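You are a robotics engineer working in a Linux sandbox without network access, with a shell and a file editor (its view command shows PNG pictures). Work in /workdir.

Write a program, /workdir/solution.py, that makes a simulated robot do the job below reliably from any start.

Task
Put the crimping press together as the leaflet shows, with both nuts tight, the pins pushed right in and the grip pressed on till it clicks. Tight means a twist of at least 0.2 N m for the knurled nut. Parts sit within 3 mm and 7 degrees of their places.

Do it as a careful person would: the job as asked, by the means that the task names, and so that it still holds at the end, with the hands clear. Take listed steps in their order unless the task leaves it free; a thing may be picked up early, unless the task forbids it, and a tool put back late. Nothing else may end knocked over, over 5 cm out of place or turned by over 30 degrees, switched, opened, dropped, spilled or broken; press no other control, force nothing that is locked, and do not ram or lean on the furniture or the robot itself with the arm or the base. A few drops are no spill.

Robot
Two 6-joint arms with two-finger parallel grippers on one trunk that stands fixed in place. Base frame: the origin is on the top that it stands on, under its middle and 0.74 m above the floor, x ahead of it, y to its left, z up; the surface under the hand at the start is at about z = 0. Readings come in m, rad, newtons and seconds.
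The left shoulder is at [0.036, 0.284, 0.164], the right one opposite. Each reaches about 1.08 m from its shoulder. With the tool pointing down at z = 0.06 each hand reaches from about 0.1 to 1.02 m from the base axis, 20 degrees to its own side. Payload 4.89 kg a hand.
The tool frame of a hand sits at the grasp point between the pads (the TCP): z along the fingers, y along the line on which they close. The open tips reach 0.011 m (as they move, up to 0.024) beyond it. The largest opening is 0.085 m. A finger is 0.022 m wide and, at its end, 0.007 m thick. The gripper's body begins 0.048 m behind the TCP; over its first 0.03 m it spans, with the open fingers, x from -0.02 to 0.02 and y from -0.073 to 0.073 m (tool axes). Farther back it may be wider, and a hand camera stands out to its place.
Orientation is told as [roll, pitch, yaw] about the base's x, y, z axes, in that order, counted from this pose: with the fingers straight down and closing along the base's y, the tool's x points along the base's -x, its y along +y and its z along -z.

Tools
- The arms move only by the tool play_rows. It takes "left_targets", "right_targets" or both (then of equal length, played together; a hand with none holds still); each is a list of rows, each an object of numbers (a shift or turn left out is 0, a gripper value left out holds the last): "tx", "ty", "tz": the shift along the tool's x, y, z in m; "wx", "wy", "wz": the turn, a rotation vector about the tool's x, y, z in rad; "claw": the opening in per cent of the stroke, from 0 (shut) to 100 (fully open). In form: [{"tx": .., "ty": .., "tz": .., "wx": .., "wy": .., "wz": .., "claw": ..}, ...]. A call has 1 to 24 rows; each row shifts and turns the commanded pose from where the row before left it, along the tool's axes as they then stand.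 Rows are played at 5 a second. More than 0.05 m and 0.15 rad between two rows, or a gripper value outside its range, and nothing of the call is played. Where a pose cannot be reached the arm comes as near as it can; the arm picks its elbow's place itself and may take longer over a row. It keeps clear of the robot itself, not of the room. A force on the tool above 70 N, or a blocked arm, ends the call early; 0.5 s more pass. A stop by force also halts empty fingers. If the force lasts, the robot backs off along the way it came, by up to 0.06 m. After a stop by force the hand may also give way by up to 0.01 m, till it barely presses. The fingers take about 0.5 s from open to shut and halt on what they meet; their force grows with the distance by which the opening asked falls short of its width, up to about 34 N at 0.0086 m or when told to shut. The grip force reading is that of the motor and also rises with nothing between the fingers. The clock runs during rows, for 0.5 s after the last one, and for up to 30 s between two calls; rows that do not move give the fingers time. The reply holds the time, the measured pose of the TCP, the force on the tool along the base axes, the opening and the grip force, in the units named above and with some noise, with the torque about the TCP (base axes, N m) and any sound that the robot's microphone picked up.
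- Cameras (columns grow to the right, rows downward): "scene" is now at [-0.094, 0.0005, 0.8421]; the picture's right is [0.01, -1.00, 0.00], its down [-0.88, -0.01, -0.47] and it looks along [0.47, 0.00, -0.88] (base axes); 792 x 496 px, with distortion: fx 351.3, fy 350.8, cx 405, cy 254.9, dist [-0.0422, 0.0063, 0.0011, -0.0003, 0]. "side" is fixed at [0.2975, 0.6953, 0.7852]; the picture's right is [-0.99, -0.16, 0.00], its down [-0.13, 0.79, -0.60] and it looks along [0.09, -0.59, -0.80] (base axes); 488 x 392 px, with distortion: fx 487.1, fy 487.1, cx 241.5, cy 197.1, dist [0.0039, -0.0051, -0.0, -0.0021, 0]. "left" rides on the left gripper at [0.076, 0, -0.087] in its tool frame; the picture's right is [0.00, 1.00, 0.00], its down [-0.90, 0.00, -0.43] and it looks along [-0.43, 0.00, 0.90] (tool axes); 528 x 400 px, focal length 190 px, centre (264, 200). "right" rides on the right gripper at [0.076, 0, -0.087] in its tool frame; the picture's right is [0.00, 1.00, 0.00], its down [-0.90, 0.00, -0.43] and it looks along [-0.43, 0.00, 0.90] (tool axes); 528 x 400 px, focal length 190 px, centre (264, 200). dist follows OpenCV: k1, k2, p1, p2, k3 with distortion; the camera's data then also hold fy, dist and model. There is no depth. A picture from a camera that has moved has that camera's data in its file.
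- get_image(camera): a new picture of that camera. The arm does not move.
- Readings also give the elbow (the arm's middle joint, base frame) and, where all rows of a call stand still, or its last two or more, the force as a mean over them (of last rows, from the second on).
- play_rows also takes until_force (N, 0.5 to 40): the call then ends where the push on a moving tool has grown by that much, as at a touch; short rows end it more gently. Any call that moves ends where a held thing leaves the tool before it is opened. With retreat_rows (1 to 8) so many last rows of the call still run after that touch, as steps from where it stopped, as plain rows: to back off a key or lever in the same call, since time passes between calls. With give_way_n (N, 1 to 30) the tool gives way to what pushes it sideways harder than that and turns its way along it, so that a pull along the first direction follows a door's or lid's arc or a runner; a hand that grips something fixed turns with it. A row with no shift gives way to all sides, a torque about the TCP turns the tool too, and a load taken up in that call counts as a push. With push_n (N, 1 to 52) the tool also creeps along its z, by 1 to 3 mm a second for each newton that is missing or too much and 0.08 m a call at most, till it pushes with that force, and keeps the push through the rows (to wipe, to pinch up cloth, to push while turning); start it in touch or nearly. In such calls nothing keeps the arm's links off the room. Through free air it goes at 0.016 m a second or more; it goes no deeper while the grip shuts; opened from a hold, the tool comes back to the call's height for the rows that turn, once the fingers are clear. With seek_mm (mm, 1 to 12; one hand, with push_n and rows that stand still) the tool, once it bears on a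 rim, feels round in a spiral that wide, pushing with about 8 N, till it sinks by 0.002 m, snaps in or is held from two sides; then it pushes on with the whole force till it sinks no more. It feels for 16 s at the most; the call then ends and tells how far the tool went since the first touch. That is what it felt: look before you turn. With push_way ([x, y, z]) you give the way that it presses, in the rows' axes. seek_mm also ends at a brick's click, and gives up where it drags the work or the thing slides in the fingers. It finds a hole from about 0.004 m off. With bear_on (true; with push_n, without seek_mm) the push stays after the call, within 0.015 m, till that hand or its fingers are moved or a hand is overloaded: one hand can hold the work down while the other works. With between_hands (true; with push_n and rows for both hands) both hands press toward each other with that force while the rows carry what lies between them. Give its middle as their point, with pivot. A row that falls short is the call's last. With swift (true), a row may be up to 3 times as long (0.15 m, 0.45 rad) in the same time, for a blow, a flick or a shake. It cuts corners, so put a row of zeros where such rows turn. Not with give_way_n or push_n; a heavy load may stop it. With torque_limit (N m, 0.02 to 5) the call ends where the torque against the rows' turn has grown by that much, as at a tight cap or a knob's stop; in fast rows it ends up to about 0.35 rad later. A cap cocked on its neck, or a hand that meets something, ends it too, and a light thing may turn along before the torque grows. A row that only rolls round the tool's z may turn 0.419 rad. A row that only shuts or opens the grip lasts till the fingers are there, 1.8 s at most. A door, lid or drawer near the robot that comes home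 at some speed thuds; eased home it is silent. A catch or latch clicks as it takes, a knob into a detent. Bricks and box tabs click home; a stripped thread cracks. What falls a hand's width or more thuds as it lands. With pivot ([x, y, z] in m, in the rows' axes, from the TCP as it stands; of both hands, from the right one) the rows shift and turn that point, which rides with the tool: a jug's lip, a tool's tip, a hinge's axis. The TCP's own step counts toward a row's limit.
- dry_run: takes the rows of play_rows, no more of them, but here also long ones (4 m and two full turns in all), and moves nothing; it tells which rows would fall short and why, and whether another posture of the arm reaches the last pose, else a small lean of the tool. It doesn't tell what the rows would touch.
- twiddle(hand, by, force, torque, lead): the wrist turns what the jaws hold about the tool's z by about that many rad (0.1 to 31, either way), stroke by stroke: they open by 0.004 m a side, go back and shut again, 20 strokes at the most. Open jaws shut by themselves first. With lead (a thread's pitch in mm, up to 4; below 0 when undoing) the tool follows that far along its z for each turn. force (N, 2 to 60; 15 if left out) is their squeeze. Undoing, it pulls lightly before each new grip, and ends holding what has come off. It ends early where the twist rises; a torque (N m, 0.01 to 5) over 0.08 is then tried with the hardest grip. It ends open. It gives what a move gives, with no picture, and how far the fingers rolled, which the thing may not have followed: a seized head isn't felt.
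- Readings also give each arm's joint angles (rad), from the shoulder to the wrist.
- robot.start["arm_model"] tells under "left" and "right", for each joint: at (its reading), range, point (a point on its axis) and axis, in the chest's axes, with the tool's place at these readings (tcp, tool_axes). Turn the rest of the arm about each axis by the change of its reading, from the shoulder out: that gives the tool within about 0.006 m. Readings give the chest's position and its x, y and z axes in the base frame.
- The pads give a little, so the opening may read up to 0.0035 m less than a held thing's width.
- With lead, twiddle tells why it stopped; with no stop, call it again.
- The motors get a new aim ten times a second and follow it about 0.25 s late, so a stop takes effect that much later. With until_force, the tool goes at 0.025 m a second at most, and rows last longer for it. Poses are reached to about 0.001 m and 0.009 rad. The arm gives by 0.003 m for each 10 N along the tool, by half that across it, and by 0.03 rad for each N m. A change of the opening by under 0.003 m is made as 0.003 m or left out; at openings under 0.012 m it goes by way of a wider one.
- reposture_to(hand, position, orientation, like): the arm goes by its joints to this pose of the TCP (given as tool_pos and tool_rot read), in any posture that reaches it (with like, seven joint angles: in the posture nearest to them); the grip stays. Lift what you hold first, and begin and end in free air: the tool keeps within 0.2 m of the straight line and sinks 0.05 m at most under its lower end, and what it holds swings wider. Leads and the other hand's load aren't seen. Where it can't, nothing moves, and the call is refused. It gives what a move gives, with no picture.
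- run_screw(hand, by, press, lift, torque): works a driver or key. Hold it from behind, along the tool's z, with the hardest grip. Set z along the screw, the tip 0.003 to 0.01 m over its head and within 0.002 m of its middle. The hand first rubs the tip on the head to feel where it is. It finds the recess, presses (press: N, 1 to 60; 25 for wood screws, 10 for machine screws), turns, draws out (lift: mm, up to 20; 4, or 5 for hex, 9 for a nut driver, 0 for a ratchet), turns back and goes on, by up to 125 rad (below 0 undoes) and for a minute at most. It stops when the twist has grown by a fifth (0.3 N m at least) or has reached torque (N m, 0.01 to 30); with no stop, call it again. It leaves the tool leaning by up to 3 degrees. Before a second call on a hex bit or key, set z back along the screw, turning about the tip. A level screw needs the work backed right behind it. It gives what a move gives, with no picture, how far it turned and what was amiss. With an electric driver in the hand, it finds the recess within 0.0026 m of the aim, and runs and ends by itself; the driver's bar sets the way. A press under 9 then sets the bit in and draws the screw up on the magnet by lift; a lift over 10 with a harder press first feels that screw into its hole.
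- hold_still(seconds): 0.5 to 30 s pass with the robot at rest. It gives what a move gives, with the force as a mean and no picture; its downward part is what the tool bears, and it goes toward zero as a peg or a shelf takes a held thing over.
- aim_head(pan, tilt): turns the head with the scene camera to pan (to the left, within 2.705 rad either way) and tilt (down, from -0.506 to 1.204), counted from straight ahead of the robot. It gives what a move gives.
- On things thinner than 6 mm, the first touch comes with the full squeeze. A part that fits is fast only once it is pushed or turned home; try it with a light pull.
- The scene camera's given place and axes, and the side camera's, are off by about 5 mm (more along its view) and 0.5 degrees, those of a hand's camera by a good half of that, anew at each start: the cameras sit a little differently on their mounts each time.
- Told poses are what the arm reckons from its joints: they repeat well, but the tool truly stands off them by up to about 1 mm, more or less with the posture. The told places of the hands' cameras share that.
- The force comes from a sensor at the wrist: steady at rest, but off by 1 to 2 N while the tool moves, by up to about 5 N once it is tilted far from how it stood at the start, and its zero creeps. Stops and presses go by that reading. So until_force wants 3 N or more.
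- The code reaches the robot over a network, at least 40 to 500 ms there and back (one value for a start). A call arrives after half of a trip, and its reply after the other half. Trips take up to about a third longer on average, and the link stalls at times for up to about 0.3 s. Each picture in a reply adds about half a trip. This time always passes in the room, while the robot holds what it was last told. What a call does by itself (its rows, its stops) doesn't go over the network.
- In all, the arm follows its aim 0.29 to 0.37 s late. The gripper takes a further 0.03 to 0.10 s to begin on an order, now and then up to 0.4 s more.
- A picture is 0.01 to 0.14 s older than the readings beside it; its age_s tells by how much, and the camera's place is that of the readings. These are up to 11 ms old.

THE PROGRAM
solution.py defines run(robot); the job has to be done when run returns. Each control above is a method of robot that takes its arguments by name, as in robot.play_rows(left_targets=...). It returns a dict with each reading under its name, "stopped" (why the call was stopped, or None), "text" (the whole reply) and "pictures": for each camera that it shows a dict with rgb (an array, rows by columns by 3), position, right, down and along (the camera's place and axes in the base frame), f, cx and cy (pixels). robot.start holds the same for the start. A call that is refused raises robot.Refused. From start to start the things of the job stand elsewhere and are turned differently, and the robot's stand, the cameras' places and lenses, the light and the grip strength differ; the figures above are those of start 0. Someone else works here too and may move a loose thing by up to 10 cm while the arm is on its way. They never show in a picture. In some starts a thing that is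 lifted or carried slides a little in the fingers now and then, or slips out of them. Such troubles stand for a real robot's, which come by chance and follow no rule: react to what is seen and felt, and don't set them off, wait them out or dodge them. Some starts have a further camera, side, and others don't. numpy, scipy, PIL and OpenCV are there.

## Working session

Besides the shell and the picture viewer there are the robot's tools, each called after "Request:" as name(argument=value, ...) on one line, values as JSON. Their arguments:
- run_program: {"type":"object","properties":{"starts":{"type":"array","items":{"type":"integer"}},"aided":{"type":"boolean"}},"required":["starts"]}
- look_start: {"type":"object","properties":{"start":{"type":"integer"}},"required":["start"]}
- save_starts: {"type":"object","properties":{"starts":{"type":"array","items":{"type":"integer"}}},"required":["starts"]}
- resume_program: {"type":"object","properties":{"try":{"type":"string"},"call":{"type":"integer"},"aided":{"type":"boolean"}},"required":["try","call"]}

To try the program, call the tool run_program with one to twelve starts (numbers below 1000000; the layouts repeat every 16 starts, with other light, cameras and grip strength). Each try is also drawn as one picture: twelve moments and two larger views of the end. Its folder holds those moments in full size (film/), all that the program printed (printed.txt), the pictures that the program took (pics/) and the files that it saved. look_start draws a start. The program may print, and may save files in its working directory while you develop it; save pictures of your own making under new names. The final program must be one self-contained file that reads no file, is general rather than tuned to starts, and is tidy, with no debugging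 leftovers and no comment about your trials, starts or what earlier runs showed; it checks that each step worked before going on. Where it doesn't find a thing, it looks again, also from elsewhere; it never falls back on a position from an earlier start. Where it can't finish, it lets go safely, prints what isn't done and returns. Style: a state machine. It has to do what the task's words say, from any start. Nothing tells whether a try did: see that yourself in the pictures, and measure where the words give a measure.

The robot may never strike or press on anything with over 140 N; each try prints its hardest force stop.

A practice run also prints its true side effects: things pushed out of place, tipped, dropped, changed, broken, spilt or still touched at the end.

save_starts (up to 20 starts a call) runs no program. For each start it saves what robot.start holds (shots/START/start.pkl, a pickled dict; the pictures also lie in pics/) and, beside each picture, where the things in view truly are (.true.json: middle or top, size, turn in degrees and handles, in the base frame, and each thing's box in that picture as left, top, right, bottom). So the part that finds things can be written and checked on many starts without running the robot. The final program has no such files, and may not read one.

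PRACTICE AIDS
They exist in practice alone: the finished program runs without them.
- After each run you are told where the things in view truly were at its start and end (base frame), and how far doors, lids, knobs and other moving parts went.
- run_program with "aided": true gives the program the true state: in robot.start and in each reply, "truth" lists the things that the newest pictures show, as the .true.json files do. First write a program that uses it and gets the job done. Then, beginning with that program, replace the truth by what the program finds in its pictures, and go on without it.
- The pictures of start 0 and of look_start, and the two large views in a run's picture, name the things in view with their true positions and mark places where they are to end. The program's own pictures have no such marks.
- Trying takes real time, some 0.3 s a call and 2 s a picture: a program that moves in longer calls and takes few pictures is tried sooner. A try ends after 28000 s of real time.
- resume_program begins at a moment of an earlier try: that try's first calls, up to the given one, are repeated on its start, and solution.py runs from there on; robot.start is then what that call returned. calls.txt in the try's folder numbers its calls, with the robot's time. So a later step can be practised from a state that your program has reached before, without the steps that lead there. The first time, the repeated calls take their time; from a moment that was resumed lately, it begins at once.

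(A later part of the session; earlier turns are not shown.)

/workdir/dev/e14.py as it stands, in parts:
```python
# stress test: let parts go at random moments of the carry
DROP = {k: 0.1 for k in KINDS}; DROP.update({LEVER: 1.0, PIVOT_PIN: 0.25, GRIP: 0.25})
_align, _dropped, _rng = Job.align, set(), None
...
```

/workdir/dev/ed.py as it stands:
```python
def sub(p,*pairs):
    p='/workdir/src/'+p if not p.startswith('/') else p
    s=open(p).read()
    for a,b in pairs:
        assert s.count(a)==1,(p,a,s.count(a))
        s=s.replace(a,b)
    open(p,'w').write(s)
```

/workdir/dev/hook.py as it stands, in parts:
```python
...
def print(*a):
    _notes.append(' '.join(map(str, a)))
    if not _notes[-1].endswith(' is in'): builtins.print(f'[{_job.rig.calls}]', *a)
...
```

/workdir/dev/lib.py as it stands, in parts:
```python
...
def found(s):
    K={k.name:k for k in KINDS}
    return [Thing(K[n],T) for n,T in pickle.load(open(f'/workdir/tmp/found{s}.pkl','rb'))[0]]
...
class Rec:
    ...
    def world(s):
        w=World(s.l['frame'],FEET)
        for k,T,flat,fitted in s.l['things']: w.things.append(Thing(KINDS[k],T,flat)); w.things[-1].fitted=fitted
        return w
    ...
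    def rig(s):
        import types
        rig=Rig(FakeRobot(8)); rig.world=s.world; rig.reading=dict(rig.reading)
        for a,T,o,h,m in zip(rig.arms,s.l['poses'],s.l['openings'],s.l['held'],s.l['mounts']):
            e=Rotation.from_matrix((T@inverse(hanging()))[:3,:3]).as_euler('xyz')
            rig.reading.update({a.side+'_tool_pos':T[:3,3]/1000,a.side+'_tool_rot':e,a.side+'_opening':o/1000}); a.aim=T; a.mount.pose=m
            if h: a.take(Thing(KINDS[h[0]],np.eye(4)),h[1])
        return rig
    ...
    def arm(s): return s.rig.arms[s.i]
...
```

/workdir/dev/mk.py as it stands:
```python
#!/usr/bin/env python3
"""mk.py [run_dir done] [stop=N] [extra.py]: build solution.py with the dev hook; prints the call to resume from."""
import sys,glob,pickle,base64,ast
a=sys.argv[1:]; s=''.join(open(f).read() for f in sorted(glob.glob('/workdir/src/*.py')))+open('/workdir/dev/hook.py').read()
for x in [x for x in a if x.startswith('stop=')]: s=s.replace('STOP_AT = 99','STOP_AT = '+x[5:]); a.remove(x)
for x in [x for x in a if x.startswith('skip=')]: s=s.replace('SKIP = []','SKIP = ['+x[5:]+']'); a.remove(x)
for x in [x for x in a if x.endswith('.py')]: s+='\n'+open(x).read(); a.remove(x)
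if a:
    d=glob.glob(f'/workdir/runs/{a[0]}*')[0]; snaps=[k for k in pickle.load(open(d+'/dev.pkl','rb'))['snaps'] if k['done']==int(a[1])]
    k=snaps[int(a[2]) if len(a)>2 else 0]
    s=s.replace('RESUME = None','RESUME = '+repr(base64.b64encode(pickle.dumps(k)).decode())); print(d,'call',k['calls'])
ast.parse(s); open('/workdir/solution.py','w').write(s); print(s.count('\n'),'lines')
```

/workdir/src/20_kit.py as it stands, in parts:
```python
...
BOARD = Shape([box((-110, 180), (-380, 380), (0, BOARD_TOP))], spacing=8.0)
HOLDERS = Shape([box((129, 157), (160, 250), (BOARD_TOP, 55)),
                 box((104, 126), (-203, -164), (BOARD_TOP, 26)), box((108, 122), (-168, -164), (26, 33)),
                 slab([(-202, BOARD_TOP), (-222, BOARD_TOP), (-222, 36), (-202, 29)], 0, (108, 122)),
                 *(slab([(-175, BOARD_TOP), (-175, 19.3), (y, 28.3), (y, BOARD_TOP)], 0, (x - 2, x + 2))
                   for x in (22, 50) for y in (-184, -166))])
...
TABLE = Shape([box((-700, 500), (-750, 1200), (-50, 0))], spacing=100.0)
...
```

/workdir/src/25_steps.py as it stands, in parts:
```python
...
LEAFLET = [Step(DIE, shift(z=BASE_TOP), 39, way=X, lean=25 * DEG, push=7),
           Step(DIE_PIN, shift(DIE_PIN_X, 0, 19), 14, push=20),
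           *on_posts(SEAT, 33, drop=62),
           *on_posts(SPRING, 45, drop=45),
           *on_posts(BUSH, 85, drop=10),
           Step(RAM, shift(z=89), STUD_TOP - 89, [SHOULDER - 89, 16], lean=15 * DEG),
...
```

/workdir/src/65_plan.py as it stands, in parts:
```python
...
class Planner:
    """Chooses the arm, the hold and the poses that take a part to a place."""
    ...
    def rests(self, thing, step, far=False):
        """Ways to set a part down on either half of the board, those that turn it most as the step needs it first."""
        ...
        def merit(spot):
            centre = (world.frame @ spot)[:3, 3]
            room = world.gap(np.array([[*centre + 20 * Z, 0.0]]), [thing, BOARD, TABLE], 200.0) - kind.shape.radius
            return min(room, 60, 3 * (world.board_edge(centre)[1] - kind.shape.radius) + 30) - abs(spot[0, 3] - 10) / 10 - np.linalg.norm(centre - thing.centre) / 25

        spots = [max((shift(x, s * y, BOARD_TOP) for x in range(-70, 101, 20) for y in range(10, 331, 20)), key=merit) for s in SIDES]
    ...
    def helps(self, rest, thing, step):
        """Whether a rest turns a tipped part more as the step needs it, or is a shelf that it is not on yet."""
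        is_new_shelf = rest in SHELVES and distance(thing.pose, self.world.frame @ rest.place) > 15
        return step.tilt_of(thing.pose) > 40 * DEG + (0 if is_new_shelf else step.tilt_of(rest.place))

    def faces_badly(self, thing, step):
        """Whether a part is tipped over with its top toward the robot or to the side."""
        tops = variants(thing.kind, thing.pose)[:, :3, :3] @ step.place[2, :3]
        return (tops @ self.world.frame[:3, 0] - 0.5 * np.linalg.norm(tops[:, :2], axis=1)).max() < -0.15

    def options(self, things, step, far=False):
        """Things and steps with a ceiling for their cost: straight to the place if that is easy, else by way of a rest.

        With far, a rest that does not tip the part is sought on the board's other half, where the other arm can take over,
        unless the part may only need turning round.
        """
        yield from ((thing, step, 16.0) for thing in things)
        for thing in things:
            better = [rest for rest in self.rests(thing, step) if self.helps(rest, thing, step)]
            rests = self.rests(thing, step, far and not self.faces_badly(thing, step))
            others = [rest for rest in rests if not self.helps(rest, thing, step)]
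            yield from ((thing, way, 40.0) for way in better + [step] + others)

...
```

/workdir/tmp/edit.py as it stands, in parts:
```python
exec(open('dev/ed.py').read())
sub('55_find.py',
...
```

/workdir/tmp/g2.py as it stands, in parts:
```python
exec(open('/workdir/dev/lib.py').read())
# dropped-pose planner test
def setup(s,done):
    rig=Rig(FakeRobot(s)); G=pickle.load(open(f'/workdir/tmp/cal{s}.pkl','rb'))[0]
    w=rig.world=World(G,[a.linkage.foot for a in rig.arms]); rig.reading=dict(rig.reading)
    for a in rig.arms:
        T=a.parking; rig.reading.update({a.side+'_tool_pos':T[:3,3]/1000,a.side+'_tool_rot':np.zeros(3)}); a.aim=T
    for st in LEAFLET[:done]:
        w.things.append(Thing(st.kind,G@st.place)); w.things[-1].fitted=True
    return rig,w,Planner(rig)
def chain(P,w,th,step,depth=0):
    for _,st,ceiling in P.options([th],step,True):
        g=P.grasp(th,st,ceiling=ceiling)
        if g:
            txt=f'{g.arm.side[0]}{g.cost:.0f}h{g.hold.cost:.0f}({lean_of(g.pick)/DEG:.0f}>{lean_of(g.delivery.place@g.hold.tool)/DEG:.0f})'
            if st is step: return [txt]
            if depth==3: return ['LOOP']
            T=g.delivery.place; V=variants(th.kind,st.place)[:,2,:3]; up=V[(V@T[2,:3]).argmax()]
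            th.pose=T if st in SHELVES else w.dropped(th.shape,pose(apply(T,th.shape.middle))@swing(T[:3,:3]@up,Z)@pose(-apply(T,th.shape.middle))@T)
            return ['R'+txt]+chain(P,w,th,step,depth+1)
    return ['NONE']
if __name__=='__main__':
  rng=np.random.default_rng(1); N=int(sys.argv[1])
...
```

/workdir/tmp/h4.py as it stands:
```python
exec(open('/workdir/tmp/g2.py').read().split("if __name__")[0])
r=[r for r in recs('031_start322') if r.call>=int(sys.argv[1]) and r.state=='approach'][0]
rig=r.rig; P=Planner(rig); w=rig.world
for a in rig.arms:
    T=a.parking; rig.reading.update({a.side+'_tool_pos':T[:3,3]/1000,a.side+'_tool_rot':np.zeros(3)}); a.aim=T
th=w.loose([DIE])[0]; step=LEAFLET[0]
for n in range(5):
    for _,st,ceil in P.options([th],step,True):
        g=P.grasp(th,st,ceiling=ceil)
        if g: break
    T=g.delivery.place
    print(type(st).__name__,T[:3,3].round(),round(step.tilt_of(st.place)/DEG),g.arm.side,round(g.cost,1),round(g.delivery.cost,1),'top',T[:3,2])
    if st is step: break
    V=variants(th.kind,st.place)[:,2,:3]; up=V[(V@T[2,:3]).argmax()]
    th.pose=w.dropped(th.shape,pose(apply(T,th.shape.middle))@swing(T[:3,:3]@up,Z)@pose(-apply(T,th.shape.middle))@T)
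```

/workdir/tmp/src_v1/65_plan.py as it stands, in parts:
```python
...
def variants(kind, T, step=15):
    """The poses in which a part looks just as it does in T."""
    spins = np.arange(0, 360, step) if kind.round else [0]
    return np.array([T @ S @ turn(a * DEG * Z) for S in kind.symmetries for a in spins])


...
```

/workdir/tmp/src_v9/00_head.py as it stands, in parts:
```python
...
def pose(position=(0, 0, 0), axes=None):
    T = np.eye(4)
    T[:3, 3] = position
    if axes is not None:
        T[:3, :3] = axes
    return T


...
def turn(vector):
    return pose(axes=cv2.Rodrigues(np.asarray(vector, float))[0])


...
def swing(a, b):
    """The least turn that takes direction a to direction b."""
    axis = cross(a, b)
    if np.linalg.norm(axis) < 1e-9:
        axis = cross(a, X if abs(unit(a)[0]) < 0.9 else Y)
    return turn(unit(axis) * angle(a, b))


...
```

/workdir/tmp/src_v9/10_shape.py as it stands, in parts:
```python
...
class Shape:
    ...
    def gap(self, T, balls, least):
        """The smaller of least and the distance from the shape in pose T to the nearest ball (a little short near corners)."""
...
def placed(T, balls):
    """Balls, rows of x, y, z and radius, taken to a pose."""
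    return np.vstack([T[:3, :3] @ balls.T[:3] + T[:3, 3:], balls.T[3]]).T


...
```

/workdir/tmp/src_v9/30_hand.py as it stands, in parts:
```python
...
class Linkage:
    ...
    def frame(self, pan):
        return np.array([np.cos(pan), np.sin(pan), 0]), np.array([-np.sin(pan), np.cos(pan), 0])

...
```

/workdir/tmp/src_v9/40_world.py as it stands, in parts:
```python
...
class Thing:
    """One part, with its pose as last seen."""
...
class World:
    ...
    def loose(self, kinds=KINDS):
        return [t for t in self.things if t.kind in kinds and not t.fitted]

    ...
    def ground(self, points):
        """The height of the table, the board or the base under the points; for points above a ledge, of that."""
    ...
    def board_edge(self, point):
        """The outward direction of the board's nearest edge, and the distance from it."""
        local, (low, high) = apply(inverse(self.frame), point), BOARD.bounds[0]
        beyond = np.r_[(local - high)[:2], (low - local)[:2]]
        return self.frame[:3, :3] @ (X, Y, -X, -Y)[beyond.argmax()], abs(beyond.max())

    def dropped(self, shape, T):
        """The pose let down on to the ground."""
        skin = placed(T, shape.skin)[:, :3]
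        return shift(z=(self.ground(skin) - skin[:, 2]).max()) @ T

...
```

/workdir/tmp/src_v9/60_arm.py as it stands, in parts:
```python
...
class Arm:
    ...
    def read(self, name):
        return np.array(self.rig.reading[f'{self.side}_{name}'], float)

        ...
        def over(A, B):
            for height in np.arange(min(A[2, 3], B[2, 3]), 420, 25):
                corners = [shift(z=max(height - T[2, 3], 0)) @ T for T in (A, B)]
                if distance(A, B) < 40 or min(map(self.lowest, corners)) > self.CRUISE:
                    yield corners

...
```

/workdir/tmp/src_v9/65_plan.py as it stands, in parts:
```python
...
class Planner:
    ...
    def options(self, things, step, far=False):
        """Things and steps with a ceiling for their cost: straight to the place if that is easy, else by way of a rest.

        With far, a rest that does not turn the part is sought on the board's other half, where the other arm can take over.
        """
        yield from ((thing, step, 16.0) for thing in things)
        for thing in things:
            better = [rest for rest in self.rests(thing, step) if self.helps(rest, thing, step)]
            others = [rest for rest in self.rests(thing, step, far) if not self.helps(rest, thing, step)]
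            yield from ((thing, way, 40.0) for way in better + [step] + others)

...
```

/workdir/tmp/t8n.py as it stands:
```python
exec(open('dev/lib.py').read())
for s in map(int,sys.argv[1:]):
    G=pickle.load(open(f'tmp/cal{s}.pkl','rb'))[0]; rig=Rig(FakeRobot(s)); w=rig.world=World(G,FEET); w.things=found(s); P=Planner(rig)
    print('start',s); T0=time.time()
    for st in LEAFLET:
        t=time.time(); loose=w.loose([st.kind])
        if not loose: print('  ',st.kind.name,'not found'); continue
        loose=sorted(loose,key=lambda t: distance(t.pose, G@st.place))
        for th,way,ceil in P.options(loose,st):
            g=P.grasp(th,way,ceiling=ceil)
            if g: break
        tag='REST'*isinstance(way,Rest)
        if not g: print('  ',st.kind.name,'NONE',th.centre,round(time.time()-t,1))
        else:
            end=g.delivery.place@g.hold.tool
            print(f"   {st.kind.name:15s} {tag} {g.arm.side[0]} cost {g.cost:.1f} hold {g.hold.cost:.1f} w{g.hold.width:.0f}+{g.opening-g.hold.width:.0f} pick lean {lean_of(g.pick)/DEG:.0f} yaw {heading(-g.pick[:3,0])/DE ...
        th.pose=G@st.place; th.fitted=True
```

```bash
cd /workdir && export OMP_NUM_THREADS=1 && python3 - <<'E'
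exec(open('dev/ed.py').read())
sub('65_plan.py',("""            return min(room, 60, 3 * (world.board_edge(centre)[1] - kind.shape.radius) + 30) - abs(spot[0, 3] - 10) / 10 - np.linalg.norm(centre - thing.centre) / 25
""","""            room = min(room, 60, 3 * (world.board_edge(centre)[1] - kind.shape.radius) + 30)
            cramp = max(0, *(320 - np.linalg.norm(centre - arm.linkage.foot) for arm in self.rig.arms))
            return room - cramp / 3 - abs(spot[0, 3] - 10) / 10 - np.linalg.norm(centre - thing.centre) / 25
"""))
E
cat > tmp/h5.py <<'E'
import sys
src=open('/workdir/tmp/g2.py').read().split("if __name__")[0]
if sys.argv[1]=='A': src=src.replace("exec(open('/workdir/dev/lib.py').read())","exec(open('/workdir/dev/lib.py').read().replace('/workdir/src/','/workdir/tmp/src_v9/'))")
exec(src.replace('depth==3','depth==4'))
if sys.argv[1]=='B': Planner.faces_badly=lambda s,t,st: False
rng=np.random.default_rng(int(sys.argv[2])); n=0
for i in map(int,sys.argv[3:]):
    step=LEAFLET[i]; kind=step.kind
    for down,period in kind.downs:
        if down@step.place[2,:3]<-0.9 or (kind.count==2 and len(kind.symmetries)>1 and abs(down[2])>.9): continue
        res=[]; t0=time.time()
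        for _ in range(3):
            s=int(rng.integers(16)); rig,w,P=setup(s,i); loose=found(s)
            for st in LEAFLET[:i+1]:
                c=[t for t in loose if t.kind is st.kind]
                if c: loose.remove(c[0])
            w.things+=loose
            while True:
                spot=np.array([rng.uniform(-160,190),rng.uniform(-350,350),0])
                T=w.dropped(kind.shape,w.frame@pose(spot)@turn(rng.uniform(0,6.28)*Z)@swing(down,-Z)@pose(-kind.shape.middle))
                sk=placed(T,kind.shape.skin); g=w.ground(sk[:,:3])
                if g.min()==g.max() and w.gap(sk,[BOARD,TABLE,HOLDERS])>(-0.1 if g[0]>30 else 2) and abs(spot[1]+175)>45 and abs(spot[1]-205)>70: break
            th=Thing(kind,T); w.things.append(th)
            c=chain(P,w,th,step); res.append(f"{len(c)}"+(c[-1]+str([s]+spot[:2].round().astype(int).tolist()) if c[-1] in('LOOP','NONE') else ''))
        print(kind.name,down.round(1),f'{(time.time()-t0)/3:.1f}s',' '.join(res),flush=True)
E
(timeout 560 python3 tmp/h5.py A 1 0 1 2 6 9 10 > tmp/o.txt 2>&1 & timeout 560 python3 tmp/h5.py B 1 0 1 2 6 9 10 > tmp/n.txt 2>&1; wait); cat tmp/o.txt; echo; cat tmp/n.txt
```

```text
anvil die [-0. -0.  1.] 46.9s 3 5 3
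anvil die [ 1. -0. -0.] 3.9s 2 2 2
anvil die [-0.   0.9  0.3] 2.8s 2 2 2
die pin [ 1.  -0.1  0. ] 8.0s 2 2 2
die pin [ 0. -0.  1.] 14.4s 3 3 3
spring seat [ 0.9 -0.3  0. ] 16.7s 1 1 1
guide bush [ 0. -0.  1.] 8.5s 3 3 3
guide bush [1.  0.1 0.2] 5.4s 1 2 2
crimping punch [-0.  0.  1.] 13.8s 2 3 2
crimping punch [ 1.  -0.1 -0.1] 6.1s 1 1 1
thrust cap [ 0. -0.  1.] 30.8s 3 3 4
thrust cap [ 0.9 -0.1  0.3] 10.9s 2 1NONE[3, -137, -313] 3

anvil die [-0. -0.  1.] 26.0s 3 3 3
anvil die [ 1. -0. -0.] 2.0s 2 2 2
anvil die [-0.   0.9  0.3] 2.5s 2 2 2
die pin [ 1.  -0.1  0. ] 6.0s 2 2 2
die pin [ 0. -0.  1.] 31.7s 3 4 3
spring seat [ 0.9 -0.3  0. ] 15.3s 1 1 1
guide bush [ 0. -0.  1.] 9.5s 3 3 3
guide bush [1.  0.1 0.2] 5.3s 1 2 2
crimping punch [-0.  0.  1.] 19.1s 2 2 2
crimping punch [ 1.  -0.1 -0.1] 4.9s 1 1 1
thrust cap [ 0. -0.  1.] 28.4s 3 3 3
thrust cap [ 0.9 -0.1  0.3] 11.3s 2 1NONE[3, -137, -313] 3
```

```bash
cd /workdir && export OMP_NUM_THREADS=1 && (timeout 540 python3 tmp/h5.py A 2 14 12 15 16 11 8 4 > tmp/o.txt 2>&1 & timeout 540 python3 tmp/h5.py B 2 14 12 15 16 11 8 4 > tmp/n.txt 2>&1; wait); cat tmp/o.txt; echo; cat tmp/n.txt
```

```text
cam lever [ 1. -0. -0.] 6.5s 3 3 3
cam lever [-1. -0.  0.] 5.1s 3 3 3
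cam lever [ 0.  -0.1  1. ] 36.7s 4 4 4
knurled nut [-0.  0.  1.] 9.2s 2 3 3
knurled nut [ 1.  -0.1  0. ] 5.5s 1 2 1
pivot pin [ 0.9 -0.3 -0.2] 14.9s 1 1NONE[12, -25, -37] 1
pivot pin [ 0. -0.  1.] 15.5s 2 2 2
grip [-0.  0. -1.] 2.7s 1 1 1
grip [ 1.  -0.1 -0.1] 1.4s 1 1 1
press head [1. 0. 0.] 3.2s 2 2 2
press head [-1. -0. -0.] 2.5s 2 2 2
ram plate [ 1. -0. -0.] 24.1s 1NONE[2, -7, 121] 2 2
return spring [ 1.   0.1 -0. ] 2.9s 1 1 1

cam lever [ 1. -0. -0.] 7.3s 3 3 3
cam lever [-1. -0.  0.] 6.2s 3 3 3
cam lever [ 0.  -0.1  1. ] 47.2s 4 4 4
knurled nut [-0.  0.  1.] 13.5s 2 2 2
knurled nut [ 1.  -0.1  0. ] 5.0s 1 2 1
pivot pin [ 0.9 -0.3 -0.2] 15.6s 1 1NONE[12, -25, -37] 1
pivot pin [ 0. -0.  1.] 17.1s 2 2 2
grip [-0.  0. -1.] 2.9s 1 1 1
grip [ 1.  -0.1 -0.1] 1.5s 1 1 1
press head [1. 0. 0.] 3.5s 2 2 2
press head [-1. -0. -0.] 2.7s 2 2 2
ram plate [ 1. -0. -0.] 23.6s 1NONE[2, -7, 121] 2 2
return spring [ 1.   0.1 -0. ] 3.6s 1 1 1
```

```bash
cd /workdir && export OMP_NUM_THREADS=1 && python3 - <<'E'
exec(open('dev/ed.py').read())
sub('65_plan.py',('''    def faces_badly(self, thing, step):
        """Whether a part is tipped over with its top toward the robot or to the side."""
        tops = variants(thing.kind, thing.pose)[:, :3, :3] @ step.place[2, :3]
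        return (tops @ self.world.frame[:3, 0] - 0.5 * np.linalg.norm(tops[:, :2], axis=1)).max() < -0.15

''',''),
('''        With far, a rest that does not tip the part is sought on the board's other half, where the other arm can take over,
        unless the part may only need turning round.
''','''        With far, a rest that does not turn the part is sought on the board's other half, where the other arm can take over.
'''),
("""            rests = self.rests(thing, step, far and not self.faces_badly(thing, step))
            others = [rest for rest in rests if not self.helps(rest, thing, step)]
""","""            others = [rest for rest in self.rests(thing, step, far) if not self.helps(rest, thing, step)]
"""))
E
(python3 tmp/h4.py 55;  python3 tmp/h4.py 96) > tmp/o.txt & python3 tmp/t8n.py $(seq 0 15) > tmp/n.txt; wait; cat tmp/o.txt; grep -n "REST\|NONE" tmp/n.txt; diff -r tmp/src_v9 src; python3 dev/mk.py dev/e14.py
```

```text
Rest [261. 100.  30.] 109 right 11.1 4.0 top [ 0.75  0.44 -0.49]
Rest [264. 102.  19.] 0 left 11.9 4.0 top [0.5  0.29 0.82]
Step [320. -65.  33.] 0 left 2.3 0.3 top [-0. -0.  1.]
Rest [259. 105.  27.] 109 right 9.8 3.8 top [ 0.94  0.   -0.33]
Rest [263. 105.  19.] 0 left 11.5 3.7 top [0.57 0.   0.82]
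Step [320. -65.  33.] 0 left 2.5 0.3 top [-0. -0.  1.]
146:   anvil die       REST l cost 5.7 hold 2.0 w36+11 pick lean 20 yaw -49 | end lean 20 yaw 0 short 0 dc 1.2 at [211. 277.  20.]
177:   knurled nut     REST r cost 10.5 hold 0.0 w26+11 pick lean 9 yaw -4 | end lean 55 yaw -30 short 2 dc 5.8 at [ 197. -236.   12.]
diff -r tmp/src_v9/20_kit.py src/20_kit.py
28c28,29
<                  box((20, 24), (-184, -166), (BOARD_TOP, 23)), box((48, 52), (-184, -166), (BOARD_TOP, 23))])
---
>                  *(slab([(-175, BOARD_TOP), (-175, 19.3), (y, 28.3), (y, BOARD_TOP)], 0, (x - 2, x + 2))
>                    for x in (22, 50) for y in (-184, -166))])
diff -r tmp/src_v9/25_steps.py src/25_steps.py
24c24
<     slant = 0.0
---
>     slant = facing = 0.0
40c40,44
<     """Setting a part down on one of its sides, in order to take it anew.  It may be let go aslant, to tip on to that side."""
---
>     """Setting a part down on one of its sides, in order to take it anew.
> 
>     It may be let go aslant, to tip on to that side.  One that lies had best face away from the robot with its top,
>     since the hand that sets it upright comes from there; `facing` is the weight of that.
>     """
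47a52
>         self.facing = 3.0 * (abs(down[2]) < 0.5 and kind not in (PIVOT_PIN, GRIP))
diff -r tmp/src_v9/65_plan.py src/65_plan.py
68c68,69
<         costs = lean_cost(tools) + 1.2 * (1 + tools[:, :3, 0] @ world.frame[:3, 0])
---
>         ahead = world.frame[:3, 0]
>         costs = lean_cost(tools) + 1.2 * (1 + tools[:, :3, 0] @ ahead) + step.facing * (1 - places[:, :3, 2] @ ahead)
163c164,166
<             return min(room, 60, 3 * (world.board_edge(centre)[1] - kind.shape.radius) + 30) - abs(spot[0, 3] - 10) / 10 - np.linalg.norm(centre - thing.centre) / 25
---
>             room = min(room, 60, 3 * (world.board_edge(centre)[1] - kind.shape.radius) + 30)
>             cramp = max(0, *(320 - np.linalg.norm(centre - arm.linkage.foot) for arm in self.rig.arms))
>             return room - cramp / 3 - abs(spot[0, 3] - 10) / 10 - np.linalg.norm(centre - thing.centre) / 25
2441 lines
```

```bash
cd /workdir && cp -r src tmp/src_v10 && sed 's/DROP.update({LEVER: 1.0, PIVOT_PIN: 0.25, GRIP: 0.25})/DROP.update({DIE: 0.7, CAP: 0.5, BUSH: 0.2, LEVER: 0.25, PIVOT_PIN: 0.25, GRIP: 0.6})/' dev/e14.py > dev/e15.py && python3 dev/mk.py dev/e15.py
```

```text
2441 lines
```

Request:
run_program(starts=[322,320,324,325,326,328,330,331], aided=true)

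```text
start 322: the program ran to its end; ended at 1179 s after 510 calls; force stops 0; side effects: none; picture: runs/033_start322/film.png
truly, at the start (base frame, m): anvil die middle [0.423, 0.214, 0.02], turned 101.0 degrees; die pin middle [0.463, 0.115, 0.057], turned -90.0 degrees; spring seat middle [0.203, 0.08, 0.011], turned -19.0 degrees; return spring middle [0.308, -0.201, 0.029], turned 129.0 degrees; guide bush middle [0.388, -0.073, 0.019], turned -88.0 degrees; spring seat middle [0.242, 0.179, 0.015], turned -24.0 degrees; return spring middle [0.336, 0.145, 0.029], turned -136.0 degrees; guide bush middle [0.404, 0.035, 0.019], turned -148.0 degrees; ram plate middle [0.34, 0.292, 0.017], turned -82.0 degrees; crimping punch middle [0.512, 0.228, 0.025], turned 136.0 degrees; thrust cap middle [0.144, -0.327, 0.016], turned -180.0 degrees; press head middle [0.45, -0.065, 0.029], turned -90.0 degrees; cam lever middle [0.435, -0.297, 0.047], turned -90.0 degrees; pivot pin middle [0.35, -0.24, 0.025], turned -90.0 degrees; knurled nut middle [0.23, -0.104, 0.017], turned -41.0 degrees; knurled nut middle [0.283, -0.276, 0.017], turned 134.0 degrees
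truly, at the end (base frame, m): anvil die middle [0.32, -0.065, 0.044], turned 90.0 degrees; die pin middle [0.294, -0.065, 0.035], turned -51.0 degrees; spring seat middle [0.32, 0.011, 0.039], turned 15.0 degrees; return spring middle [0.319, -0.141, 0.065], turned 106.0 degrees; guide bush middle [0.32, 0.011, 0.094], turned -117.0 degrees; spring seat middle [0.32, -0.141, 0.039], turned 10.0 degrees; return spring middle [0.32, 0.01, 0.065], turned -111.0 degrees; guide bush middle [0.32, -0.141, 0.094], turned 135.0 degrees; ram plate middle [0.319, -0.065, 0.097], turned -90.0 degrees; crimping punch middle [0.319, -0.065, 0.089], turned 153.0 degrees; thrust cap middle [0.32, -0.065, 0.124], turned 117.0 degrees; press head middle [0.319, -0.066, 0.145], turned -90.0 degrees; cam lever middle [0.32, -0.112, 0.173], turned -95.0 degrees; pivot pin middle [0.314, -0.065, 0.152], turned -90.0 degrees; knurled nut middle [0.32, 0.011, 0.146], turned -93.0 degrees; knurled nut middle [0.32, -0.141, 0.146], turned 69.0 degrees
[40] DROP anvil die 4 18 [422. 213. 227.]
[43] TRUE [([421, 214, 20], 0)]
[44] ALIGN: the anvil die slipped from the fingers
[82] DROP die pin 4 11 [385.  17. 161.]
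[85] TRUE [([463, 115, 57], 0)]
[86] ALIGN: the die pin slipped from the fingers
[197] DROP guide bush 9 10 [320.  11. 196.]
[200] TRUE [([388, -73, 19], 0), ([375, 18, 20], 103)]
[201] ALIGN: the guide bush slipped from the fingers
[209] the guide bush is not in its place
[244] ALIGN: the guide bush slipped from the fingers
[510] the press is assembled
[510] clock 1178.4 real 2468 cpu 145

start 320: the program ran to its end; ended at 1887 s after 659 calls; force stops 0; side effects: none; picture: runs/033_start320/film.png
truly, at the start (base frame, m): anvil die middle [0.225, 0.086, 0.02], turned 84.0 degrees; die pin middle [0.463, 0.215, 0.057], turned -90.0 degrees; spring seat middle [0.222, 0.377, 0.015], turned -91.0 degrees; return spring middle [0.279, -0.133, 0.029], turned -119.0 degrees; guide bush middle [0.392, -0.013, 0.019], turned 88.0 degrees; spring seat middle [0.243, 0.325, 0.015], turned -141.0 degrees; return spring middle [0.329, 0.178, 0.029], turned -148.0 degrees; guide bush middle [0.438, 0.164, 0.019], turned -158.0 degrees; ram plate middle [0.392, 0.407, 0.017], turned -6.0 degrees; crimping punch middle [0.537, 0.283, 0.007], turned -117.0 degrees; thrust cap middle [0.224, -0.278, 0.025], turned -80.0 degrees; press head middle [0.472, 0.008, 0.029], turned -93.0 degrees; cam lever middle [0.435, -0.197, 0.047], turned -90.0 degrees; pivot pin middle [0.35, -0.14, 0.025], turned -90.0 degrees; knurled nut middle [0.2, -0.133, 0.01], turned -70.0 degrees; knurled nut middle [0.317, -0.19, 0.017], turned -26.0 degrees
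truly, at the end (base frame, m): anvil die middle [0.32, 0.036, 0.044], turned 90.0 degrees; die pin middle [0.294, 0.035, 0.035], turned -80.0 degrees; spring seat middle [0.32, -0.041, 0.039], turned -63.0 degrees; return spring middle [0.321, -0.04, 0.065], turned -143.0 degrees; guide bush middle [0.32, -0.04, 0.094], turned 43.0 degrees; spring seat middle [0.32, 0.111, 0.039], turned -104.0 degrees; return spring middle [0.319, 0.111, 0.065], turned -108.0 degrees; guide bush middle [0.32, 0.111, 0.094], turned -171.0 degrees; ram plate middle [0.32, 0.036, 0.097], turned -90.0 degrees; crimping punch middle [0.319, 0.036, 0.089], turned 177.0 degrees; thrust cap middle [0.32, 0.036, 0.124], turned -103.0 degrees; press head middle [0.32, 0.035, 0.145], turned -90.0 degrees; cam lever middle [0.321, -0.011, 0.173], turned -92.0 degrees; pivot pin middle [0.314, 0.036, 0.152], turned -90.0 degrees; knurled nut middle [0.32, 0.111, 0.146], turned -120.0 degrees; knurled nut middle [0.32, -0.041, 0.146], turned -68.0 degrees
[40] DROP anvil die 6 6 [282.  35.  78.]
[43] TRUE [([278, 31, 44], 0)]
[44] ALIGN: the anvil die slipped from the fingers
[59] the anvil die is not where it was
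[187] DROP spring seat 5 18 [272. 331. 196.]
[190] TRUE [([221, 377, 15], 0), ([320, 111, 39], 0)]
[191] ALIGN: the spring seat slipped from the fingers
[359] DROP thrust cap 9 16 [309. -92. 236.]
[362] TRUE [([266, -207, 25], 0)]
[363] ALIGN: the thrust cap slipped from the fingers
[555] DROP grip 6 7 [320. -84. 223.]
[558] TRUE []
[559] ALIGN: the grip slipped from the fingers
[568] there is no way to take the grip as it seems to lie
[575] there is no way to take the grip as it seems to lie
[582] there is no way to take the grip as it seems to lie
[589] there is no way to take the grip as it seems to lie
[596] there is no way to take the grip as it seems to lie
[603] there is no way to take the grip as it seems to lie
[610] there is no way to take the grip as it seems to lie
[616] there is no way to take the grip as it seems to lie
[623] there is no way to take the grip as it seems to lie
[630] there is no way to take the grip as it seems to lie
[637] there is no way to take the grip as it seems to lie
[644] there is no way to take the grip as it seems to lie
[651] there is no way to take the grip as it seems to lie
[659] not done: grip
[659] clock 1887.0 real 3506 cpu 722

start 324: the program ran to its end; ended at 1522 s after 695 calls; force stops 0; side effects: none; picture: runs/033_start324/film.png
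truly, at the start (base frame, m): anvil die middle [0.202, 0.155, 0.02], turned 71.0 degrees; die pin middle [0.413, 0.115, 0.057], turned -90.0 degrees; spring seat middle [0.449, 0.206, 0.015], turned 158.0 degrees; return spring middle [0.484, 0.262, 0.011], turned 87.0 degrees; guide bush middle [0.351, -0.123, 0.019], turned 146.0 degrees; spring seat middle [0.389, 0.248, 0.015], turned 18.0 degrees; return spring middle [0.186, 0.253, 0.029], turned 0.0 degrees; guide bush middle [0.409, 0.081, 0.019], turned 66.0 degrees; ram plate middle [0.31, 0.339, 0.015], turned 109.0 degrees; crimping punch middle [0.263, 0.102, 0.034], turned 58.0 degrees; thrust cap middle [0.261, -0.418, 0.025], turned -103.0 degrees; press head middle [0.4, -0.065, 0.029], turned -90.0 degrees; cam lever middle [0.385, -0.297, 0.047], turned -90.0 degrees; pivot pin middle [0.3, -0.24, 0.025], turned -90.0 degrees; knurled nut middle [0.238, -0.216, 0.017], turned -176.0 degrees; knurled nut middle [0.205, -0.28, 0.017], turned -90.0 degrees
truly, at the end (base frame, m): anvil die middle [0.271, -0.065, 0.044], turned 90.0 degrees; die pin middle [0.245, -0.065, 0.035], turned -58.0 degrees; spring seat middle [0.271, 0.011, 0.039], turned 139.0 degrees; return spring middle [0.271, -0.14, 0.065], turned -173.0 degrees; spring seat middle [0.271, -0.141, 0.039], turned 30.0 degrees; return spring middle [0.27, 0.012, 0.065], turned 73.0 degrees; guide bush middle [0.271, -0.141, 0.094], turned 158.0 degrees; ram plate middle [0.271, -0.065, 0.097], turned 90.0 degrees; crimping punch middle [0.271, -0.065, 0.089], turned 92.0 degrees; thrust cap middle [0.271, -0.065, 0.124], turned -160.0 degrees; press head middle [0.27, -0.064, 0.145], turned -90.0 degrees; cam lever middle [0.271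, -0.11, 0.173], turned -92.0 degrees; pivot pin middle [0.262, -0.064, 0.152], turned -90.0 degrees; knurled nut middle [0.271, 0.011, 0.146], turned 133.0 degrees; knurled nut middle [0.271, -0.141, 0.146], turned -155.0 degrees; lever grip middle [0.271, -0.173, 0.195], turned 77.0 degrees
[37] PICK: the fingers missed the anvil die
[182] the guide bush is not where it was
[253] DROP thrust cap 12 14 [ 296. -102.  164.]
[256] TRUE [([323, -212, 25], 0)]
[257] ALIGN: the thrust cap slipped from the fingers
[307] DROP knurled nut 4 13 [ 238. -216.  221.]
[310] TRUE [([237, -216, 17], 0), ([205, -280, 17], 0)]
[311] ALIGN: the knurled nut slipped from the fingers
[439] INSERT: play_rows was refused: row 1 steps farther than a row can; nothing moved
[445] the cam lever has slid in the fingers
[451] INSERT: play_rows was refused: row 1 steps farther than a row can; nothing moved
[457] the cam lever has slid in the fingers
[466] RELEASE: the right hand did not get through: it is off its way
[472] the cam lever is not in its place
[629] the pivot pin has slid in the fingers
[649] DROP grip 7 10 [ 298. -228.  191.]
[652] TRUE []
[653] ALIGN: the grip slipped from the fingers
[695] the press is assembled
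[695] clock 1522.2 real 3161 cpu 327

start 325: the program ran to its end; ended at 833 s after 358 calls; force stops 0; side effects: none; picture: runs/033_start325/film.png
truly, at the start (base frame, m): anvil die middle [0.275, 0.205, 0.02], turned -179.0 degrees; die pin middle [0.463, 0.215, 0.057], turned -90.0 degrees; spring seat middle [0.211, 0.008, 0.015], turned 168.0 degrees; return spring middle [0.235, 0.055, 0.029], turned 1.0 degrees; guide bush middle [0.491, 0.168, 0.019], turned 37.0 degrees; spring seat middle [0.423, 0.3, 0.015], turned 160.0 degrees; return spring middle [0.228, 0.135, 0.029], turned 123.0 degrees; guide bush middle [0.389, 0.18, 0.019], turned 42.0 degrees; ram plate middle [0.3, 0.403, 0.017], turned -49.0 degrees; crimping punch middle [0.199, 0.251, 0.025], turned 69.0 degrees; thrust cap middle [0.27, -0.272, 0.025], turned 25.0 degrees; press head middle [0.45, 0.035, 0.029], turned -90.0 degrees; cam lever middle [0.435, -0.197, 0.047], turned -90.0 degrees; pivot pin middle [0.35, -0.14, 0.025], turned -90.0 degrees; knurled nut middle [0.309, -0.097, 0.017], turned 107.0 degrees; knurled nut middle [0.245, -0.17, 0.017], turned 145.0 degrees
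truly, at the end (base frame, m): anvil die middle [0.32, 0.035, 0.044], turned -90.0 degrees; die pin middle [0.294, 0.035, 0.035], turned -76.0 degrees; return spring middle [0.235, 0.055, 0.029], turned 1.0 degrees; guide bush middle [0.491, 0.168, 0.019], turned 37.0 degrees; spring seat middle [0.32, 0.111, 0.051], turned 179.0 degrees; return spring middle [0.228, 0.135, 0.029], turned 123.0 degrees; guide bush middle [0.389, 0.18, 0.019], turned 42.0 degrees; ram plate middle [0.3, 0.403, 0.017], turned -49.0 degrees; crimping punch middle [0.199, 0.251, 0.025], turned 69.0 degrees; thrust cap middle [0.27, -0.272, 0.025], turned 25.0 degrees; press head middle [0.45, 0.035, 0.029], turned -90.0 degrees; cam lever middle [0.435, -0.196, 0.047], turned -90.0 degrees; pivot pin middle [0.348, -0.14, 0.027], turned -90.0 degrees; knurled nut middle [0.309, -0.097, 0.017], turned 106.0 degrees; knurled nut middle [0.245, -0.17, 0.017], turned 145.0 degrees; lever grip middle [0.386, -0.231, 0.021], turned -6.0 degrees
[76] DROP spring seat 12 12 [321. 112. 192.]
[79] TRUE [([321, 112, 126], 15), ([423, 300, 15], 0)]
[80] ALIGN: the spring seat slipped from the fingers
[88] the spring seat has to be put in anew
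[93] PICK: the fingers missed the spring seat
[141] the spring seat is not where it was
[172] the spring seat has to be put in anew
[190] INSERT: the spring seat sticks 11 mm short of its place
[197] the spring seat has slid in the fingers
[239] there is no way to take the spring seat as it seems to lie
[283] the spring seat is not where it was
[349] there is no way to take the spring seat as it seems to lie
[357] the spring seat is not to be found
[358] not done: spring seat, return spring, return spring, guide bush, guide bush, ram plate, crimping punch, thrust cap, press head, knurled nut, knurled nut, cam lever, pivot pin, grip
[358] clock 832.7 real 1383 cpu 244

start 326: the program ran to its end; ended at 1126 s after 508 calls; force stops 0; side effects: none; picture: runs/033_start326/film.png
truly, at the start (base frame, m): anvil die middle [0.223, -0.016, 0.02], turned 141.0 degrees; die pin middle [0.463, 0.115, 0.057], turned -90.0 degrees; spring seat middle [0.203, 0.09, 0.012], turned 57.0 degrees; return spring middle [0.325, 0.095, 0.029], turned -90.0 degrees; guide bush middle [0.488, 0.008, 0.019], turned -50.0 degrees; spring seat middle [0.425, 0.199, 0.015], turned 74.0 degrees; return spring middle [0.284, 0.074, 0.029], turned 95.0 degrees; guide bush middle [0.385, 0.12, 0.019], turned -19.0 degrees; ram plate middle [0.28, 0.284, 0.017], turned 145.0 degrees; crimping punch middle [0.481, 0.259, 0.034], turned -61.0 degrees; thrust cap middle [0.177, -0.399, 0.016], turned -55.0 degrees; press head middle [0.427, -0.099, 0.029], turned -90.0 degrees; cam lever middle [0.435, -0.297, 0.047], turned -90.0 degrees; pivot pin middle [0.35, -0.24, 0.025], turned -90.0 degrees; knurled nut middle [0.194, -0.249, 0.013], turned -89.0 degrees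; knurled nut middle [0.231, -0.298, 0.017], turned -10.0 degrees
truly, at the end (base frame, m): anvil die middle [0.32, -0.065, 0.044], turned 90.0 degrees; die pin middle [0.294, -0.065, 0.035], turned -63.0 degrees; spring seat middle [0.32, 0.011, 0.039], turned 83.0 degrees; return spring middle [0.32, -0.14, 0.065], turned -63.0 degrees; guide bush middle [0.32, -0.141, 0.094], turned -24.0 degrees; spring seat middle [0.32, -0.141, 0.039], turned 90.0 degrees; return spring middle [0.32, 0.011, 0.065], turned 133.0 degrees; guide bush middle [0.32, 0.011, 0.094], turned 13.0 degrees; ram plate middle [0.32, -0.065, 0.097], turned 90.0 degrees; crimping punch middle [0.32, -0.065, 0.089], turned -50.0 degrees; thrust cap middle [0.32, -0.065, 0.124], turned -57.0 degrees; press head middle [0.32, -0.065, 0.145], turned -90.0 degrees; cam lever middle [0.319, -0.112, 0.173], turned -89.0 degrees; pivot pin middle [0.314, -0.065, 0.152], turned -87.0 degrees; knurled nut middle [0.32, -0.141, 0.146], turned -128.0 degrees; knurled nut middle [0.32, 0.011, 0.146], turned -63.0 degrees
[417] DROP pivot pin 16 15 [251. -65. 176.]
[420] TRUE [([58, -43, 9], 89)]
[421] ALIGN: the pivot pin slipped from the fingers
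[446] the pivot pin has slid in the fingers
[462] DROP grip 7 12 [ 362. -264.  175.]
[465] TRUE []
[466] ALIGN: the grip slipped from the fingers
[508] the press is assembled
[508] clock 1126.0 real 2530 cpu 165

start 328: the program ran to its end; ended at 1095 s after 530 calls; force stops 0; side effects: none; picture: runs/033_start328/film.png
truly, at the start (base frame, m): anvil die middle [0.211, 0.277, 0.02], turned 130.0 degrees; die pin middle [0.463, 0.115, 0.057], turned -90.0 degrees; spring seat middle [0.282, 0.168, 0.015], turned -114.0 degrees; return spring middle [0.178, -0.169, 0.011], turned -91.0 degrees; guide bush middle [0.404, 0.158, 0.019], turned -153.0 degrees; spring seat middle [0.213, 0.168, 0.015], turned -81.0 degrees; return spring middle [0.315, 0.096, 0.029], turned 113.0 degrees; guide bush middle [0.401, -0.054, 0.019], turned -4.0 degrees; ram plate middle [0.357, 0.299, 0.017], turned -56.0 degrees; crimping punch middle [0.511, 0.266, 0.025], turned 12.0 degrees; thrust cap middle [0.259, -0.438, 0.025], turned -4.0 degrees; press head middle [0.45, -0.065, 0.029], turned -90.0 degrees; cam lever middle [0.435, -0.297, 0.047], turned -90.0 degrees; pivot pin middle [0.35, -0.24, 0.025], turned -90.0 degrees; knurled nut middle [0.228, -0.235, 0.017], turned -169.0 degrees; knurled nut middle [0.291, -0.286, 0.017], turned -26.0 degrees
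truly, at the end (base frame, m): anvil die middle [0.32, -0.064, 0.044], turned -90.0 degrees; die pin middle [0.294, -0.065, 0.035], turned -59.0 degrees; spring seat middle [0.32, 0.011, 0.039], turned -78.0 degrees; return spring middle [0.32, -0.141, 0.065], turned 105.0 degrees; guide bush middle [0.319, -0.141, 0.094], turned -135.0 degrees; spring seat middle [0.32, -0.141, 0.039], turned -50.0 degrees; return spring middle [0.32, 0.011, 0.065], turned 144.0 degrees; guide bush middle [0.32, 0.011, 0.094], turned -37.0 degrees; ram plate middle [0.319, -0.064, 0.097], turned -90.0 degrees; crimping punch middle [0.319, -0.064, 0.089], turned 24.0 degrees; thrust cap middle [0.32, -0.064, 0.124], turned -13.0 degrees; press head middle [0.32, -0.064, 0.145], turned -90.0 degrees; cam lever middle [0.32, -0.11, 0.173], turned -93.0 degrees; pivot pin middle [0.314, -0.064, 0.152], turned -90.0 degrees; knurled nut middle [0.32, 0.011, 0.146], turned 146.0 degrees; knurled nut middle [0.32, -0.141, 0.146], turned -88.0 degrees
[40] DROP anvil die 4 12 [232. 268. 111.]
[43] TRUE [([205, 277, 19], 21)]
[44] ALIGN: the anvil die slipped from the fingers
[233] DROP ram plate 10 16 [370.  51. 195.]
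[236] TRUE [([386, 165, 17], 0)]
[237] ALIGN: the ram plate slipped from the fingers
[292] DROP thrust cap 3 18 [ 266. -437.  210.]
[295] TRUE [([258, -438, 25], 0)]
[296] ALIGN: the thrust cap slipped from the fingers
[482] DROP grip 7 15 [ 358. -256.  158.]
[485] TRUE []
[486] ALIGN: the grip slipped from the fingers
[530] the press is assembled
[530] clock 1095.0 real 2207 cpu 165

start 330: the program ran to its end; ended at 930 s after 395 calls; force stops 0; side effects: none; picture: runs/033_start330/film.png
truly, at the start (base frame, m): anvil die middle [0.199, 0.094, 0.017], turned -90.0 degrees; die pin middle [0.463, 0.065, 0.057], turned -90.0 degrees; spring seat middle [0.288, 0.124, 0.015], turned -120.0 degrees; return spring middle [0.231, -0.136, 0.029], turned -108.0 degrees; guide bush middle [0.412, 0.063, 0.019], turned -40.0 degrees; spring seat middle [0.214, 0.224, 0.015], turned -21.0 degrees; return spring middle [0.282, 0.031, 0.029], turned 16.0 degrees; guide bush middle [0.438, 0.007, 0.019], turned -76.0 degrees; ram plate middle [0.331, 0.222, 0.017], turned 35.0 degrees; crimping punch middle [0.51, 0.199, 0.025], turned 96.0 degrees; thrust cap middle [0.281, -0.421, 0.025], turned 165.0 degrees; press head middle [0.45, -0.115, 0.029], turned -90.0 degrees; cam lever middle [0.435, -0.346, 0.047], turned -90.0 degrees; pivot pin middle [0.35, -0.29, 0.025], turned -90.0 degrees; knurled nut middle [0.22, -0.237, 0.017], turned -95.0 degrees; knurled nut middle [0.212, -0.323, 0.017], turned 117.0 degrees
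truly, at the end (base frame, m): anvil die middle [0.32, -0.115, 0.044], turned -90.0 degrees; die pin middle [0.294, -0.115, 0.035], turned -66.0 degrees; spring seat middle [0.32, -0.039, 0.039], turned -86.0 degrees; return spring middle [0.319, -0.191, 0.065], turned -146.0 degrees; guide bush middle [0.32, -0.191, 0.094], turned -15.0 degrees; spring seat middle [0.32, -0.191, 0.039], turned 13.0 degrees; return spring middle [0.32, -0.04, 0.065], turned 41.0 degrees; guide bush middle [0.32, -0.039, 0.094], turned -16.0 degrees; ram plate middle [0.32, -0.115, 0.097], turned -90.0 degrees; crimping punch middle [0.523, 0.012, 0.023], turned 20.0 degrees; thrust cap middle [0.281, -0.421, 0.025], turned 165.0 degrees; press head middle [0.45, -0.115, 0.029], turned -90.0 degrees; cam lever middle [0.435, -0.346, 0.047], turned -90.0 degrees; pivot pin middle [0.346, -0.29, 0.027], turned -90.0 degrees; knurled nut middle [0.22, -0.237, 0.017], turned -95.0 degrees; knurled nut middle [0.212, -0.323, 0.017], turned 117.0 degrees
[42] DROP anvil die 10 11 [ 285. -115.   79.]
[45] TRUE [([281, -114, 44], 0)]
[51] the anvil die has slid in the fingers
[52] ALIGN: the anvil die slipped from the fingers
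[160] ALIGN: the return spring slipped from the fingers
[256] DROP crimping punch 9 12 [386. -54. 178.]
[259] TRUE [([523, 12, 23], 135)]
[260] ALIGN: the crimping punch slipped from the fingers
[394] the crimping punch is not to be found
[395] not done: crimping punch, thrust cap, press head, knurled nut, knurled nut, cam lever, pivot pin, grip
[395] clock 929.4 real 1561 cpu 179

start 331: the program ran to its end; ended at 1012 s after 479 calls; force stops 0; side effects: none; picture: runs/033_start331/film.png
truly, at the start (base frame, m): anvil die middle [0.211, 0.272, 0.02], turned -16.0 degrees; die pin middle [0.463, 0.115, 0.057], turned -90.0 degrees; spring seat middle [0.307, 0.073, 0.015], turned -169.0 degrees; return spring middle [0.234, -0.098, 0.029], turned 25.0 degrees; guide bush middle [0.495, -0.039, 0.019], turned -105.0 degrees; spring seat middle [0.411, 0.163, 0.015], turned -137.0 degrees; return spring middle [0.294, 0.141, 0.029], turned -89.0 degrees; guide bush middle [0.355, 0.139, 0.019], turned 26.0 degrees; ram plate middle [0.363, 0.291, 0.017], turned 141.0 degrees; crimping punch middle [0.231, 0.032, 0.034], turned 128.0 degrees; thrust cap middle [0.264, -0.393, 0.025], turned -14.0 degrees; press head middle [0.409, -0.089, 0.029], turned -96.0 degrees; cam lever middle [0.435, -0.296, 0.047], turned -90.0 degrees; pivot pin middle [0.35, -0.24, 0.025], turned -90.0 degrees; knurled nut middle [0.201, -0.265, 0.011], turned 118.0 degrees; knurled nut middle [0.255, -0.28, 0.017], turned -90.0 degrees
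truly, at the end (base frame, m): anvil die middle [0.32, -0.065, 0.044], turned 90.0 degrees; die pin middle [0.294, -0.065, 0.035], turned -72.0 degrees; spring seat middle [0.32, 0.011, 0.039], turned -130.0 degrees; return spring middle [0.32, -0.14, 0.065], turned -2.0 degrees; guide bush middle [0.32, -0.141, 0.094], turned -135.0 degrees; spring seat middle [0.32, -0.141, 0.039], turned -124.0 degrees; return spring middle [0.321, 0.011, 0.065], turned -56.0 degrees; guide bush middle [0.32, 0.011, 0.094], turned 45.0 degrees; ram plate middle [0.32, -0.065, 0.097], turned 90.0 degrees; crimping punch middle [0.32, -0.065, 0.089], turned 170.0 degrees; thrust cap middle [0.394, -0.14, 0.032], turned -160.0 degrees; press head middle [0.41, -0.089, 0.029], turned -95.0 degrees; cam lever middle [0.435, -0.296, 0.047], turned -90.0 degrees; pivot pin middle [0.347, -0.24, 0.027], turned -90.0 degrees; knurled nut middle [0.2, -0.265, 0.011], turned 118.0 degrees; knurled nut middle [0.255, -0.28, 0.017], turned -90.0 degrees
[40] DROP anvil die 23 22 [283. -65.  80.]
[43] TRUE [([281, -65, 44], 0)]
[49] the anvil die has slid in the fingers
[59] INSERT: the anvil die stopped -12.7 mm short of its place
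[65] the anvil die has slid in the fingers
[75] INSERT: the anvil die stopped -14.3 mm short of its place
[81] the anvil die has slid in the fingers
[91] INSERT: the anvil die stopped -11.5 mm short of its place
[113] the anvil die is not where it was
[310] DROP thrust cap 15 18 [323. -66. 236.]
[313] TRUE [([394, -140, 32], 117)]
[314] ALIGN: the thrust cap slipped from the fingers
[322] the thrust cap is not in its place
[371] the thrust cap is not where it was
[381] the thrust cap is not where it was
[478] the thrust cap is not to be found
[479] not done: thrust cap, press head, knurled nut, knurled nut, cam lever, pivot pin, grip
[479] clock 1012.4 real 1582 cpu 193
```

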